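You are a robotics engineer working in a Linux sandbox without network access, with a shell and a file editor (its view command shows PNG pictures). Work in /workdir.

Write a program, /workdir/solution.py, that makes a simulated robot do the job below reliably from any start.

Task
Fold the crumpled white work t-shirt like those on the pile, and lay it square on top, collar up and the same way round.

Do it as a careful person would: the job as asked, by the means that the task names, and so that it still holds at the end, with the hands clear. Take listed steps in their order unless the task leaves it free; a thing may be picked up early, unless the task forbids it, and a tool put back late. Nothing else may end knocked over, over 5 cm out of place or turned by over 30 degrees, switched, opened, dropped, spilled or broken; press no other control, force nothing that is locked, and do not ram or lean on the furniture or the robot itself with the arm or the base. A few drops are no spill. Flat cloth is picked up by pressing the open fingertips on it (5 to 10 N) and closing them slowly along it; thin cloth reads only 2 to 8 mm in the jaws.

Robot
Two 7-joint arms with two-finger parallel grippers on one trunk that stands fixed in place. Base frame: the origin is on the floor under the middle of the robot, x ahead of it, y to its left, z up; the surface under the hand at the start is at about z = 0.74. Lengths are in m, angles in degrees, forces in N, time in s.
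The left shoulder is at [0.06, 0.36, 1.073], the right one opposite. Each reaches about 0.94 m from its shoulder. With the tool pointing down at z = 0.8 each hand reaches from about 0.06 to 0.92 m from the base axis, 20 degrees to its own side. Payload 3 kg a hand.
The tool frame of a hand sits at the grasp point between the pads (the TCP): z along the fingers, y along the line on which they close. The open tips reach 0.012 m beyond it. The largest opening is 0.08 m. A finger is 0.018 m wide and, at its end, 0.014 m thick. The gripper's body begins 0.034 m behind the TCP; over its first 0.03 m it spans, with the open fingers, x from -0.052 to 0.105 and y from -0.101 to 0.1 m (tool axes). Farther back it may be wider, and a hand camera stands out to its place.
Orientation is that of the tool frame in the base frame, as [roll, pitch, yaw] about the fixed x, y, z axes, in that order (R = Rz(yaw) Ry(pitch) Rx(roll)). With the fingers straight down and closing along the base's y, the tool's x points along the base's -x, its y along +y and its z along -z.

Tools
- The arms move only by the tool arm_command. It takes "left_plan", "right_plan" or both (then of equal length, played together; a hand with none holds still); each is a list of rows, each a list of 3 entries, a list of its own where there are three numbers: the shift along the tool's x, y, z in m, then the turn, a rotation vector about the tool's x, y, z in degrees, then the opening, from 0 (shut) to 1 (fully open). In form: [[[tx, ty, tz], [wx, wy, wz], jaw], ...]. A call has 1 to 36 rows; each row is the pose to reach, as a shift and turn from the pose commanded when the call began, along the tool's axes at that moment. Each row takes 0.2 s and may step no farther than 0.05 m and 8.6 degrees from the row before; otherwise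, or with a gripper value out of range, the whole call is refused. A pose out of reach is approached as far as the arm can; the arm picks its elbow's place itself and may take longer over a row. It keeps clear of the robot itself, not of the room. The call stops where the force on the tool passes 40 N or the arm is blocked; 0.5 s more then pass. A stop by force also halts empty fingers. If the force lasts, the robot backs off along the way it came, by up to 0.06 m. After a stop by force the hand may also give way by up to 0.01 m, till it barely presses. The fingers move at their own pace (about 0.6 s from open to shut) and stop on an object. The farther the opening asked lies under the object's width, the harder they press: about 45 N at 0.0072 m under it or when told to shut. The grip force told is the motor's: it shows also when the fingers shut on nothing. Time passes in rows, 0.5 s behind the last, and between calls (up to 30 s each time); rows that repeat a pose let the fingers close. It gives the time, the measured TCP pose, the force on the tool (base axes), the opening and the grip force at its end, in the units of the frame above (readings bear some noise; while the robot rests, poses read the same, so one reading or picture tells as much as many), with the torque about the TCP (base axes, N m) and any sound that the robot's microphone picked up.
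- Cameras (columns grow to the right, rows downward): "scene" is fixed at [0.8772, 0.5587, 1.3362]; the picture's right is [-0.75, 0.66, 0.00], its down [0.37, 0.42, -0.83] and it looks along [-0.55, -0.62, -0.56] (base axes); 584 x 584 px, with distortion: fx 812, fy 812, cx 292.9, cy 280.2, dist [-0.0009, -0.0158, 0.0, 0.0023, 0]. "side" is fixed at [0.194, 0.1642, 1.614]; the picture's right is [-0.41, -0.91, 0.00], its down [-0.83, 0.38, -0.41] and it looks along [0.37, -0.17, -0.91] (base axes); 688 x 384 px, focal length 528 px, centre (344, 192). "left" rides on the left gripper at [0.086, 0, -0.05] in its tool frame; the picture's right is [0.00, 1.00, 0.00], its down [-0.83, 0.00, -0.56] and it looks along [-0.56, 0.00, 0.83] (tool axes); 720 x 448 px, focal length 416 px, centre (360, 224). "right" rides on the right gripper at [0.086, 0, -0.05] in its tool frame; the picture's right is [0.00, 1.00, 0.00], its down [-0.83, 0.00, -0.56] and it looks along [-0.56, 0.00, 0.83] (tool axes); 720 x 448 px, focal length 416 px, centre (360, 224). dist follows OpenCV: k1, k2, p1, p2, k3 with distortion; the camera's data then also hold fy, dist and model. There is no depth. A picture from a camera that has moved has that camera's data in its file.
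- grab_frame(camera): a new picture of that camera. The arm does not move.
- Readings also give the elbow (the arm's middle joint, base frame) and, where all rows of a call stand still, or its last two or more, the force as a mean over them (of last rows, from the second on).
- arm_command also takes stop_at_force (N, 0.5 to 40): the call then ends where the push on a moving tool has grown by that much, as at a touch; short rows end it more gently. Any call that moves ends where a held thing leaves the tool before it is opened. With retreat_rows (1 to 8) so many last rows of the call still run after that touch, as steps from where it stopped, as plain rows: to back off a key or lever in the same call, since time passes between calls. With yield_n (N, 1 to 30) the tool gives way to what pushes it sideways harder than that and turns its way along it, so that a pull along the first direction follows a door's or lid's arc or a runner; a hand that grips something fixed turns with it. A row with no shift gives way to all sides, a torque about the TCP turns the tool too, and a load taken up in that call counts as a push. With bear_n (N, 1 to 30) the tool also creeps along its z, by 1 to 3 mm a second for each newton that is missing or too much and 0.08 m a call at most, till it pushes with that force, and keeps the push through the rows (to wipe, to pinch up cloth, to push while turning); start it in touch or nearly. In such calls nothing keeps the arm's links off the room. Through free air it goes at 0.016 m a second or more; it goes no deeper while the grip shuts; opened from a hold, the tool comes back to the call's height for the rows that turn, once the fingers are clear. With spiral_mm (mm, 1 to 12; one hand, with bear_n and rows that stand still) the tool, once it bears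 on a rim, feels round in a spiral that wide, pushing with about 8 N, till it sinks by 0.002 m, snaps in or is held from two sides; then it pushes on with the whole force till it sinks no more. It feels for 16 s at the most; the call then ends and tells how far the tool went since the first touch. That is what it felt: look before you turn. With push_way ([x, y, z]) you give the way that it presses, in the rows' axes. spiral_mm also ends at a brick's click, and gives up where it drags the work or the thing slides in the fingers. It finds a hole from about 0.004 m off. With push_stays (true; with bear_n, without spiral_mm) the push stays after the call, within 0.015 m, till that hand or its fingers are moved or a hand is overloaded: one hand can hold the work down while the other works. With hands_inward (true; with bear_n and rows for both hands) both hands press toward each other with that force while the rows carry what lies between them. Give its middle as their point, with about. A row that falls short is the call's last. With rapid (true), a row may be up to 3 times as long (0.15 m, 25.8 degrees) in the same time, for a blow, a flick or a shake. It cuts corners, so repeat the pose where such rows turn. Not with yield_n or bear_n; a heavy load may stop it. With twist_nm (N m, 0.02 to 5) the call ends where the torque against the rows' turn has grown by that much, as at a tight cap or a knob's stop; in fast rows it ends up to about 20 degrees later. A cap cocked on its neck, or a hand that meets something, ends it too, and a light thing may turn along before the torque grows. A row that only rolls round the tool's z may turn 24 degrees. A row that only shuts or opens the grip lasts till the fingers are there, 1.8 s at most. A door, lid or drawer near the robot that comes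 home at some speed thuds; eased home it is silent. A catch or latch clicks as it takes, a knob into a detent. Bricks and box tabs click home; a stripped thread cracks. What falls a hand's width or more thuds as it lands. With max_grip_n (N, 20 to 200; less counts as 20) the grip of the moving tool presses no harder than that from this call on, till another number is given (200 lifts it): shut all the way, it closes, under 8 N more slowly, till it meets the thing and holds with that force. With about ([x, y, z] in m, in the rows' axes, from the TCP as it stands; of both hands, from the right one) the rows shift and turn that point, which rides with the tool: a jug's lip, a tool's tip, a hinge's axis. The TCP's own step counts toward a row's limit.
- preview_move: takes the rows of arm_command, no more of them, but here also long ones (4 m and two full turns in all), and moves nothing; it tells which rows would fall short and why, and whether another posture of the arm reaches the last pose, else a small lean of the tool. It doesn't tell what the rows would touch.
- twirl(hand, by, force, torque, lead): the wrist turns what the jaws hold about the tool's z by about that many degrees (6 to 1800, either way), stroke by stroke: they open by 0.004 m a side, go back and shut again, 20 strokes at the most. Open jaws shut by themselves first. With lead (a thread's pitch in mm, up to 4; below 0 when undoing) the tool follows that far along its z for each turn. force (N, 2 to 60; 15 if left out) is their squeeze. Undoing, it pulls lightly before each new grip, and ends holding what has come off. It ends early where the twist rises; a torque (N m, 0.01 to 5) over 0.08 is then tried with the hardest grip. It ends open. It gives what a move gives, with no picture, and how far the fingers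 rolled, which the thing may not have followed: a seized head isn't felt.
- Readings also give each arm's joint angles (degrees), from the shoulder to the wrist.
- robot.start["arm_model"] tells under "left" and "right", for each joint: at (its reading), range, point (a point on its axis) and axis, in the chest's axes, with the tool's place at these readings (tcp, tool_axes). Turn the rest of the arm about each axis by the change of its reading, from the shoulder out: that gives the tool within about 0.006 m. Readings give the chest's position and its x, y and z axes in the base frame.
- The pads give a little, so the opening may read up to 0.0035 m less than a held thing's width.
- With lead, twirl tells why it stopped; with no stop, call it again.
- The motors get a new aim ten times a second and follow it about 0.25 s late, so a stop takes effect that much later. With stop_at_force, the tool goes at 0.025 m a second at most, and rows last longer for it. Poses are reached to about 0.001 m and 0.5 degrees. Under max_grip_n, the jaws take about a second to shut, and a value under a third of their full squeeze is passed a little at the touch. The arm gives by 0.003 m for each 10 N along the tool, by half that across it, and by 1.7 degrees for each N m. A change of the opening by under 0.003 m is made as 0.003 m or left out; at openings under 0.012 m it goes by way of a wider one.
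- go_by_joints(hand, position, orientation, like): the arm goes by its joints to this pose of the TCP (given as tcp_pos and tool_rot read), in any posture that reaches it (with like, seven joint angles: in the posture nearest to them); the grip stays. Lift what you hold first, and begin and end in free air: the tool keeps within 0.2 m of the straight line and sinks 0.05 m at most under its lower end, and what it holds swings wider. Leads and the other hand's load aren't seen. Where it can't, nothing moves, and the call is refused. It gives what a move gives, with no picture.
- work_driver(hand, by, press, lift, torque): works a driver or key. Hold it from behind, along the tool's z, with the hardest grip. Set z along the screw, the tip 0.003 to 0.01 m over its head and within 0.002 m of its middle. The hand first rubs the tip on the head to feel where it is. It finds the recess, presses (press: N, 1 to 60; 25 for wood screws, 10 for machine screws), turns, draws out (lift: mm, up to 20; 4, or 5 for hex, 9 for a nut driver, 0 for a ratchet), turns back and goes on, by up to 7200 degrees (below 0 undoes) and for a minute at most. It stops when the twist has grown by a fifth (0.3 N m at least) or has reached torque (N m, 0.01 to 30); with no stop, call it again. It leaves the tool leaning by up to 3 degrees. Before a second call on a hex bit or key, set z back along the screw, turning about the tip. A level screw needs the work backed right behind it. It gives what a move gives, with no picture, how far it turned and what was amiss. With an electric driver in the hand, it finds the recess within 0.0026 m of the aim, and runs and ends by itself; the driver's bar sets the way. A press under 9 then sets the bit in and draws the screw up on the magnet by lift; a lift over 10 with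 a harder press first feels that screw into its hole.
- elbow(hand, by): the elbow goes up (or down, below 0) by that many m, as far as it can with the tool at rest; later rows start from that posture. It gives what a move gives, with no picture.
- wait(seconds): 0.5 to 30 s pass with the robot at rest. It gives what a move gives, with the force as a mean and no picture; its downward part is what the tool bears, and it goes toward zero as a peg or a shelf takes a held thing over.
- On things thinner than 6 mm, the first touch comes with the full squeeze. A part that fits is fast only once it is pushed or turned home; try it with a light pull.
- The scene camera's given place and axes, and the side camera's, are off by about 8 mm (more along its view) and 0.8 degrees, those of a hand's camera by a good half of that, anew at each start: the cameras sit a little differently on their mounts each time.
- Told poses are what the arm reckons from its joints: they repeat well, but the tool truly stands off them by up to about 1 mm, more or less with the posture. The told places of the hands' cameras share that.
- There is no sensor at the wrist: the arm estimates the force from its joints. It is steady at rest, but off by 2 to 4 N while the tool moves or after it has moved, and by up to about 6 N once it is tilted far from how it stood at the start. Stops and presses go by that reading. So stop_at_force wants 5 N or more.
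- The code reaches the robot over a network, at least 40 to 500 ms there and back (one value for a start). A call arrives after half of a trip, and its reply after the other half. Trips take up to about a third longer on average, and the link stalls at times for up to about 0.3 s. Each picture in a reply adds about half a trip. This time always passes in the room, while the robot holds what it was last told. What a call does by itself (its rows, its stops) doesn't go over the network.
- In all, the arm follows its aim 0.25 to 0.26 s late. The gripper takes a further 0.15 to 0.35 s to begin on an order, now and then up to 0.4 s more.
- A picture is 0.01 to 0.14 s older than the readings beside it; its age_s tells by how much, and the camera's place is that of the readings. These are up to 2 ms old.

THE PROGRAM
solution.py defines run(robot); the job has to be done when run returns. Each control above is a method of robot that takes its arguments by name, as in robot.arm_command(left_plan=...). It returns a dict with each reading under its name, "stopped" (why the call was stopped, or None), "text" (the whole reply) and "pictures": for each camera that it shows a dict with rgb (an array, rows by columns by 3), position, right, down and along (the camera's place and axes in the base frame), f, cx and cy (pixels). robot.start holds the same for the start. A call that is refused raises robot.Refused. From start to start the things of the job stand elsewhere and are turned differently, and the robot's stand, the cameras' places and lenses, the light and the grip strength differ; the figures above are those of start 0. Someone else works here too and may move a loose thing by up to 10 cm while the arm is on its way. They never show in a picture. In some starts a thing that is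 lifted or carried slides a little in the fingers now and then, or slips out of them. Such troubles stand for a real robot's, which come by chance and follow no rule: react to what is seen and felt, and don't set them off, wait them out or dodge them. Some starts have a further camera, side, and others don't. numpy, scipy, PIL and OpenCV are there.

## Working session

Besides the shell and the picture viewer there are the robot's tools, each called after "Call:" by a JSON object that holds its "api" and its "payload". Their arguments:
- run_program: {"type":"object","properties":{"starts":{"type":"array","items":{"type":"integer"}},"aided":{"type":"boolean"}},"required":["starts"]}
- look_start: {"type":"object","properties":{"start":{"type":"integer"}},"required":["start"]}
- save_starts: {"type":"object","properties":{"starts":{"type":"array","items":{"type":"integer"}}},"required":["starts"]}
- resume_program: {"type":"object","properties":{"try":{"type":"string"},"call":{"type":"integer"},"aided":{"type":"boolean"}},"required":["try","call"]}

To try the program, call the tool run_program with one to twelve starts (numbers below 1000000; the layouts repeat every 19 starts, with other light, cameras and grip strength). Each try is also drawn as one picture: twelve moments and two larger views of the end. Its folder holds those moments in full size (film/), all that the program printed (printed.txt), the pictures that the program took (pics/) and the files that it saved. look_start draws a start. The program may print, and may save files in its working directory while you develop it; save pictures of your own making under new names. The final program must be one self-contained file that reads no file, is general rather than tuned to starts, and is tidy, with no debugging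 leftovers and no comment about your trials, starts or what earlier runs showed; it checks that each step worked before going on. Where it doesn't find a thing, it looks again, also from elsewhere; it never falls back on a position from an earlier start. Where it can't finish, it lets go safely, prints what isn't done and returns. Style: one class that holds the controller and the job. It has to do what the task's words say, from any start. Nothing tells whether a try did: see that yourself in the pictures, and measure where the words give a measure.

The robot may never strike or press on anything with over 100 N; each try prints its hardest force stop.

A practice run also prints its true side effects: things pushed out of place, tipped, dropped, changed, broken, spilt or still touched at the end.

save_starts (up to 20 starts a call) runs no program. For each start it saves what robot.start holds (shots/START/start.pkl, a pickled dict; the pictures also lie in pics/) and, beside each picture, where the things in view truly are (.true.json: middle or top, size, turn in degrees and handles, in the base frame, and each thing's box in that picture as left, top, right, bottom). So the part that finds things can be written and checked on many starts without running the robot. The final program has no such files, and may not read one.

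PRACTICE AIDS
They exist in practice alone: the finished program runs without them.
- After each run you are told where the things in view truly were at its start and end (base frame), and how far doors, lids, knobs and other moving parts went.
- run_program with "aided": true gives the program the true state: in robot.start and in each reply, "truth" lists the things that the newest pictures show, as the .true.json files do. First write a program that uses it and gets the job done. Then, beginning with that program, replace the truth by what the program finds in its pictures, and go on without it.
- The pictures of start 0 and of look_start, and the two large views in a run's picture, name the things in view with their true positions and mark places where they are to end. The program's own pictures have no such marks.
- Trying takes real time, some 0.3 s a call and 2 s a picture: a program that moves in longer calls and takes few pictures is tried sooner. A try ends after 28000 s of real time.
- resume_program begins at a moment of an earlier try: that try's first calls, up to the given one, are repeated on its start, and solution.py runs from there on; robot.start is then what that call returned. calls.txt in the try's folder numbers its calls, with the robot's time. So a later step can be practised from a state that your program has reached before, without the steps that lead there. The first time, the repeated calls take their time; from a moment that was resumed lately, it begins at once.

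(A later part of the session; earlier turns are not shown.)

View /workdir/v/o.jpg

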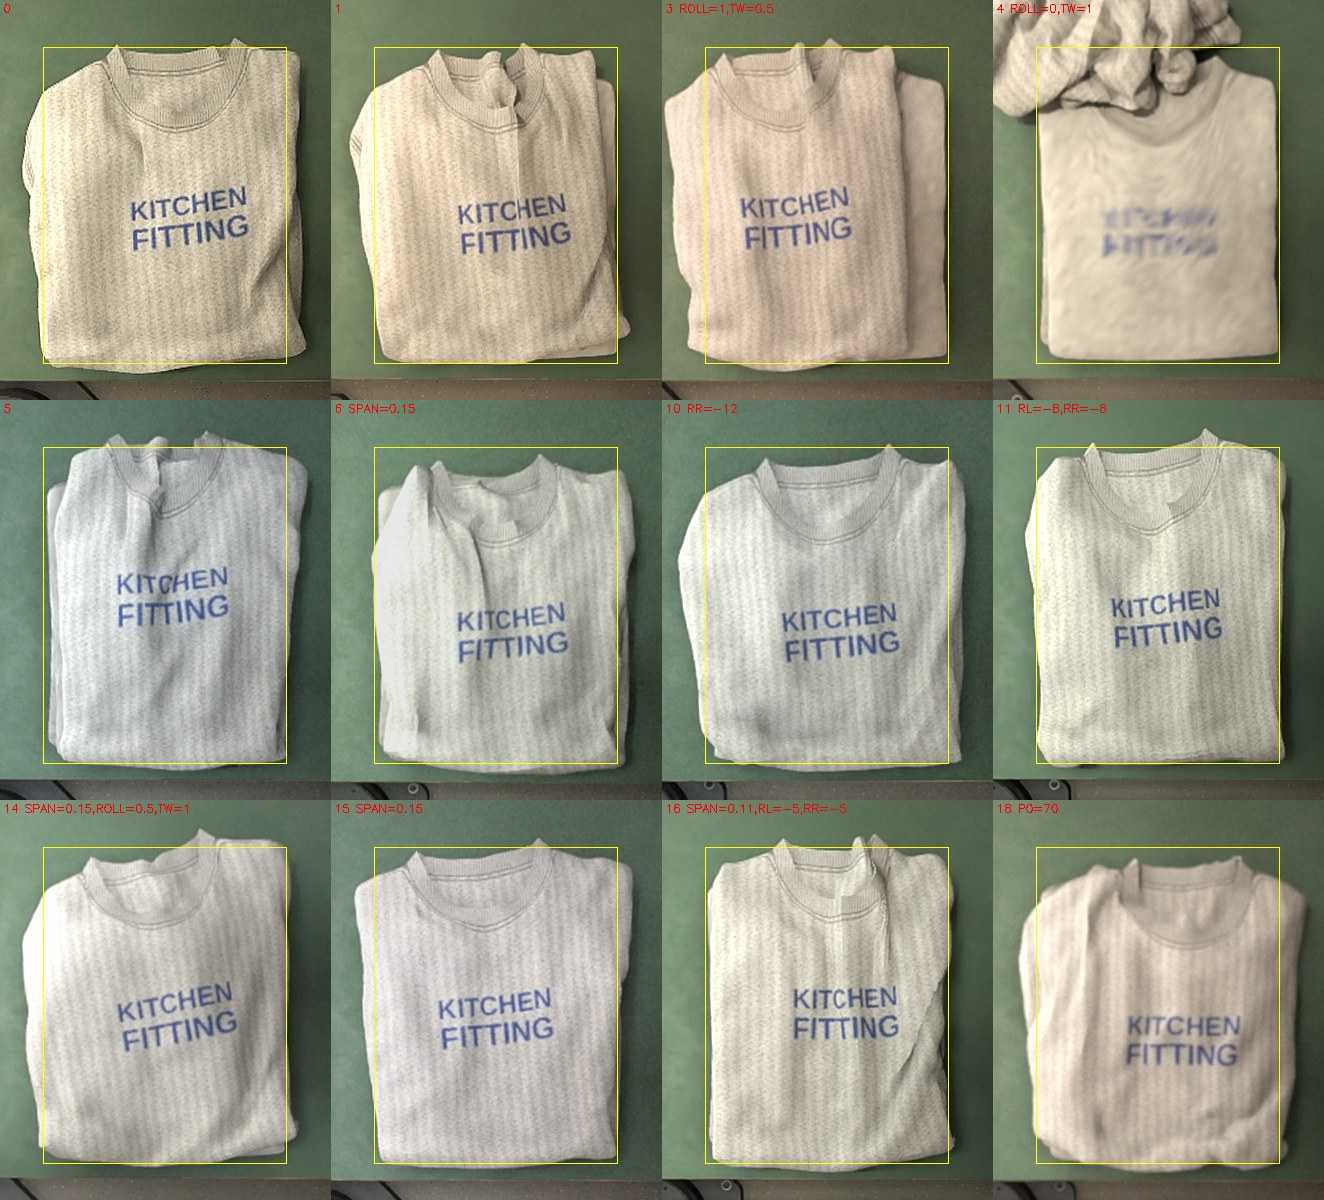

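```bash
cd /workdir; sed -n '/^def slide/,/^def [a-z]*(b, V)/p' exp012.py | head -40; grep -l -i "slide\|push" runs/012_*/log.txt; grep -h -i -E "slide|push" runs/012_*/log.txt | cut -c1-250 | head; grep -h -A3 "left the tool" runs/017_*/log.txt | cut -c1-420; grep -h -E "pinch<grip_across" runs/017_*/log.txt | awk 'NR%3==0' | grep -o "w=[0-9.]*" | paste - - 
```

```text
def slide(b, pile):
    px, py = pile[:2]
    p = lambda y, h: {"right": at("right", px + 0.015, y, h, 90, 1.0, lean=(0, 0))}
    b.go(p(py - 0.175, 0.15), step=0.1, turn=24, rapid=True, tag="side")
    b.go(p(py - 0.175, 0.03), tag="down")
    b.go(p(py - 0.175, 0.02), p(py - 0.10, 0.02), step=0.015, tag="push1")
    b.go(p(py - 0.02, 0.02), step=0.015, tag="push2")
    b.go(p(py - 0.05, 0.02), p(py - 0.05, 0.2), tag="up")
    b.go({"right": at("right", pile[0] - 0.04, pile[1] + 0.1, 0.55, 0, 1, lean=(-22, 0))}, step=0.1, turn=24, rapid=True, tag="look")
    b.snap("right")

CENTRES = np.array([[0.578, 0.126], [0.666, 0.024], [0.604, 0.107], [0.567, -0.074], [0.546, -0.019], [0.554, 0.088], [0.545, 0.146], [0.649, 0.069], [0.659, 0.081], [0.695, 0.155], [0.537, 0.046], [0.535, 0.09], [0.514, 0.0], [0.577, 0.044], [0.606, 0.049], [0.571, 0.104], [0.532, 0.087], [0.567, 0.066], [0.508, 0.079]])
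PILES = [[0.469, -0.394], [0.569, -0.494], [0.519, -0.444], [0.469, -0.594], [0.469, -0.544], [0.469, -0.444], [0.419, -0.394], [0.569, -0.444], [0.569, -0.444], [0.569, -0.394], [0.419, -0.494], [0.419, -0.444], [0.419, -0.544], [0.469, -0.494], [0.519, -0.494], [0.469, -0.444], [0.419, -0.444], [0.469, -0.494], [0.419, -0.444]]

def view(b, k, x=0.46):
    p = {"A": at("right", x, -0.05, 0.62, 0, 1, lean=(-18, 10)), "B": at("right", 0.62, 0.05, 0.42, 180, 1, lean=(25, 0)), "C": at("right", 0.42, -0.42, 0.6, 0, 1, lean=(-22, 0))}[k]
    b.go({"right": p, "left": at("left", 0.5, 0.62, 0.45, -60, 1)}, step=0.12, turn=24, rapid=True, tag="view")
    return b.snap("right")

D = dict(M=0, beta=12, sy=0.004, hy=0.055, sjaw=0.55, ds=0.02, dh=-0.04, lean=15, low=0.09, inset=0.045, cross=0.365, force=7, jaw=1.0, strokes=1, shut=4,
         splay=12, tip=15, tilt=30, slide=0)
VARIANTS = {3: dict(), 1: dict(hy=0.07), 4: dict(hy=0.045, ds=0.01), 14: dict(hy=0.07, ds=0.01, dh=-0.05), 7: dict(ds=0.0, dh=-0.03), 8: dict(hy=0.045, inset=0.055), 9: dict(hy=0.062),
            13: dict(hy=0.085, sy=0.012), 0: dict(inset=0.055, lean=0), 6: dict(hy=0.07, low=0.12), 12: dict(hy=0.062, lean=25, sy=0.012, ds=0.01), 2: dict(hy=0.062, sy=-0.004, ds=0.01, dh=-0.05)}

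def run(robot):
    b = Base(robot)
    t = [t for t in robot.start["truth"] if "work" in t["name"]][0]
    n = int(np.argmin(np.linalg.norm(CENTRES - t["centre"][:2], axis=1)))
    V = {**D, **VARIANTS[n]}
    note(n, VARIANTS[n])
    pile = PILES[n]
    for k in "CAB": view(b, k)
    beta = z_lay(b, V, pile)
    if beta is None: return
    c, phi, span = find_cross(b, V, beta)
    if not deep_pinch(b, pair(c, phi, 0.024, span, V["jaw"], 25, V["splay"]), V): return
    carry(b, V, pile, c, phi, span)
    pile_look(b, pile)
[21.1] pinch<grip_side FAIL stopped in row 8 (right hand): the held thing left the tool; the commanded pose is now the measured one | l [0.3281, -0.0174, 0.7566] F=[0.0, -0.4, 4.0] w=0.0106 g=1.6 q=[41, 27, 10, 141, -21, 13, -10] | r [0.7032, -0.0077, 0.7595] F=[0.8, -0.1, 4.1] w=0.0107 g=2.5 q=[14, 60, 20, 76, -23, 48, -149]
   TEXT ["left joints allow a turn about the tool's z of: [230.0, -190.0]", "right joints allow a turn about the tool's z of: [300.0, -70.0]", 'stopped in row 8 (right hand): the held thing left the tool; the commanded pose is now the measured one']
[25.7] lay_in_z<do_job   | l [0.4874, 0.3926, 1.3039] F=[1.0, -4.3, -0.7] w=0.0034 g=9.5 q=[26, -24, -23, 106, -8, 95, -164] | r [0.6076, -0.1581, 1.2881] F=[0.3, -0.5, -0.9] w=0.005 g=41.7 q=[5, 8, 17, 77, -2, 96, -81]
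[28.7] lay_in_z<do_job FAIL stopped in row 4 (right hand): the force on the tool changed by as much as was asked; the commanded pose now lies on the row's line, as far along as the tool got | l [0.4812, 0.437, 1.3033] F=[2.0, -7.4, -0.5] w=0.0038 g=11.8 q=[24, -24, -26, 107, -10, 95, -168] | r [0.6063, -0.1504, 1.2895] F=[-2.0, 6.6, -1.3] w=0.005 g=42.2 q=[6, 8, 17, 77, -2, 96, -80]
[31.3] lay_in_z<do_job   | l [0.4353, 0.4118, 1.3054] F=[1.4, -7.4, 0.3] w=0.0035 g=10.8 q=[24, -32, -22, 113, -11, 97, -163] | r [0.5594, -0.1692, 1.2918] F=[-1.7, 5.0, 0.5] w=0.005 g=41.6 q=[4, -3, 16, 89, 1, 93, -82]
--
[50.9] pinch<grip_across FAIL stopped in row 8 (left hand): the held thing left the tool; the commanded pose is now the measured one | l [0.6731, 0.2032, 0.7594] F=[1.2, -1.0, 1.1] w=0.0187 g=0.9 q=[-11, 58, 30, 82, -18, 69, -149] | r [0.5331, 0.1818, 0.7613] F=[2.0, 0.7, 3.2] w=0.0197 g=1.1 q=[49, 51, 0, 94, -44, 22, 78]
   TEXT ["left joints allow a turn about the tool's z of: [70.0, -300.0]", "right joints allow a turn about the tool's z of: [100.0, -300.0]", 'stopped in row 8 (left hand): the held thing left the tool; the commanded pose is now the measured one']
[54.0] lay_on_pile<do_job   | l [0.6757, 0.206, 1.1889] F=[-0.5, -0.3, -2.3] w=0.0061 g=19.7 q=[-10, 37, 38, 52, -10, 114, -148] | r [0.5243, 0.1816, 1.1879] F=[2.5, -1.3, -0.2] w=0.0065 g=19.5 q=[43, 18, 12, 84, -23, 63, 52]
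HANGING 0.39 pitch 24/24 roll 0 twist 0 shift 0.000
[60.4] lay_on_pile<do_job   | l [0.5779, -0.3182, 1.1889] F=[-0.3, -1.2, -0.9] w=0.0058 g=18.8 q=[41, 47, 26, 46, -26, 57, -33] | r [0.5789, -0.4707, 1.1893] F=[0.5, -1.2, 1.0] w=0.0065 g=18.3 q=[9, -15, -27, 123, 27, 59, -126]
w=0.0051	w=0.0059
w=0.0076	w=0.0062
w=0.0068	w=0.0068
w=0.0077	w=0.0067
w=0.0073	w=0.0073
w=0.0081	w=0.0072
w=0.007	w=0.0059
w=0.0046	w=0.0064
w=0.0072	w=0.0072
w=0.0073	w=0.0084
w=0.0071	w=0.0072
w=0.0187	w=0.0197
```

```bash
cd /workdir; grep -H -E "push[12]" runs/*/log.txt runs/*/printed.txt 2>/dev/null | cut -c1-230 | head -8; python fin.py s 017; for r in runs/017_*; do echo -n "$r "; grep -E "pinch<grip_side" $r/log.txt | tail -1 | grep -o "w=[0-9.]*" | tr '\n' ' '; grep "lay_in_z<do_job" $r/log.txt | sed -n 2p | grep -o "\[0\.[0-9, .-]*\] F" | tr '\n' ' '; grep STRIP $r/log.txt; done
```

```text
runs/011_start15/log.txt:[98.2 real 1181] push1  | l [0.5502, 0.2495, 1.1402] F=[-0.9, 0.9, -2.8] w=0.0324 g=0.1 q=[-17, -12, 27, 120, 6, 71, -52] | r [0.484, -0.5445, 0.7592] F=[-0.6, -4.5, 0.5] w=0.0801 g=0.0 q=[-16, 26, -6, 142
runs/011_start15/log.txt:[100.3 real 1202] push2  | l [0.5502, 0.2495, 1.1402] F=[-0.4, 1.5, -2.0] w=0.0324 g=0.0 q=[-17, -12, 27, 120, 6, 71, -52] | r [0.4844, -0.4631, 0.76] F=[-0.8, -3.1, -0.5] w=0.0801 g=0.0 q=[-5, 24, -6, 146
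runs/011_start16/log.txt:[83.3 real 1090] push1  | l [0.5504, 0.2479, 1.1403] F=[-0.7, 1.0, 2.2] w=0.0324 g=0.1 q=[-23, -12, 33, 120, 7, 71, -53] | r [0.434, -0.5443, 0.7601] F=[-1.4, -1.9, 2.7] w=0.0799 g=0.0 q=[-14, 22, -8, 150,
runs/011_start16/log.txt:[85.3 real 1126] push2  | l [0.5503, 0.2481, 1.1403] F=[-1.3, 1.9, 1.6] w=0.0324 g=0.0 q=[-23, -12, 33, 120, 7, 71, -53] | r [0.4338, -0.4639, 0.76] F=[-1.0, -3.1, 3.0] w=0.0799 g=0.1 q=[-2, 20, -7, 154, 2
runs/011_start17/log.txt:[88.8 real 1086] push1  | l [0.5491, 0.2481, 1.1396] F=[0.9, 1.4, 3.1] w=0.0323 g=0.0 q=[-19, -12, 29, 120, 6, 71, -52] | r [0.4834, -0.5943, 0.7596] F=[1.6, 0.5, 0.8] w=0.0798 g=0.0 q=[-25, 27, -3, 138, 5
runs/011_start17/log.txt:[90.9 real 1114] push2  | l [0.5492, 0.2481, 1.1395] F=[0.9, 0.7, 2.9] w=0.0323 g=0.1 q=[-19, -12, 29, 120, 6, 71, -52] | r [0.4847, -0.5139, 0.7599] F=[-0.4, -2.2, 2.2] w=0.0798 g=0.0 q=[-17, 24, -2, 144,
runs/017_start0 w=0.0035 w=0.0048 [0.4761, 0.4782, 1.3041] F [0.6087, -0.1406, 1.2896] F STRIP [0.608, 0.206] 100.5 0.293 0.693
runs/017_start1 w=0.0032 w=0.0043 [0.477, 0.4624, 1.3049] F [0.6085, -0.1548, 1.2915] F STRIP [0.594, 0.1911] 101.3 0.278 0.691
runs/017_start10 w=0.0038 w=0.0049 [0.4759, 0.4618, 1.3052] F [0.608, -0.1555, 1.2901] F STRIP [0.6004, 0.1822] 101.1 0.286 0.702
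runs/017_start11 w=0.0037 w=0.004 [0.4769, 0.4619, 1.3051] F [0.6073, -0.1549, 1.2895] F STRIP [0.5939, 0.1752] 103.3 0.275 0.694
runs/017_start14 w=0.0041 w=0.0042 [0.4772, 0.4552, 1.3045] F [0.6068, -0.1517, 1.2897] F STRIP [0.61, 0.172] 100.9 0.286 0.697
runs/017_start15 w=0.0042 w=0.0042 [0.4773, 0.461, 1.305] F [0.6079, -0.1543, 1.2907] F STRIP [0.5866, 0.1849] 100.7 0.267 0.684
runs/017_start16 w=0.0034 w=0.0063 [0.4822, 0.4362, 1.3038] F [0.6048, -0.1502, 1.2903] F STRIP [0.6074, 0.1751] 100.7 0.275 0.687
runs/017_start18 w=0.0033 w=0.0044 [0.4772, 0.4618, 1.304] F [0.6082, -0.1555, 1.2899] F STRIP [0.6052, 0.1639] 102.1 0.293 0.702
runs/017_start3 w=0.0038 w=0.0043 [0.4765, 0.4623, 1.3038] F [0.608, -0.1558, 1.29] F STRIP [0.5983, 0.1805] 102.0 0.275 0.689
runs/017_start4 w=0.0036 w=0.0076 [0.4772, 0.462, 1.3054] F [0.6078, -0.156, 1.2897] F STRIP [0.6084, 0.1682] 101.6 0.302 0.692
runs/017_start5 w=0.0106 w=0.0107 [0.4812, 0.437, 1.3033] F [0.6063, -0.1504, 1.2895] F STRIP [0.5957, 0.1474] 104.3 0.262 0.665
runs/017_start6 w=0.0031 w=0.0037 [0.4764, 0.479, 1.3059] F [0.609, -0.1412, 1.2909] F STRIP [0.6016, 0.1931] 99.1 0.276 0.709
```

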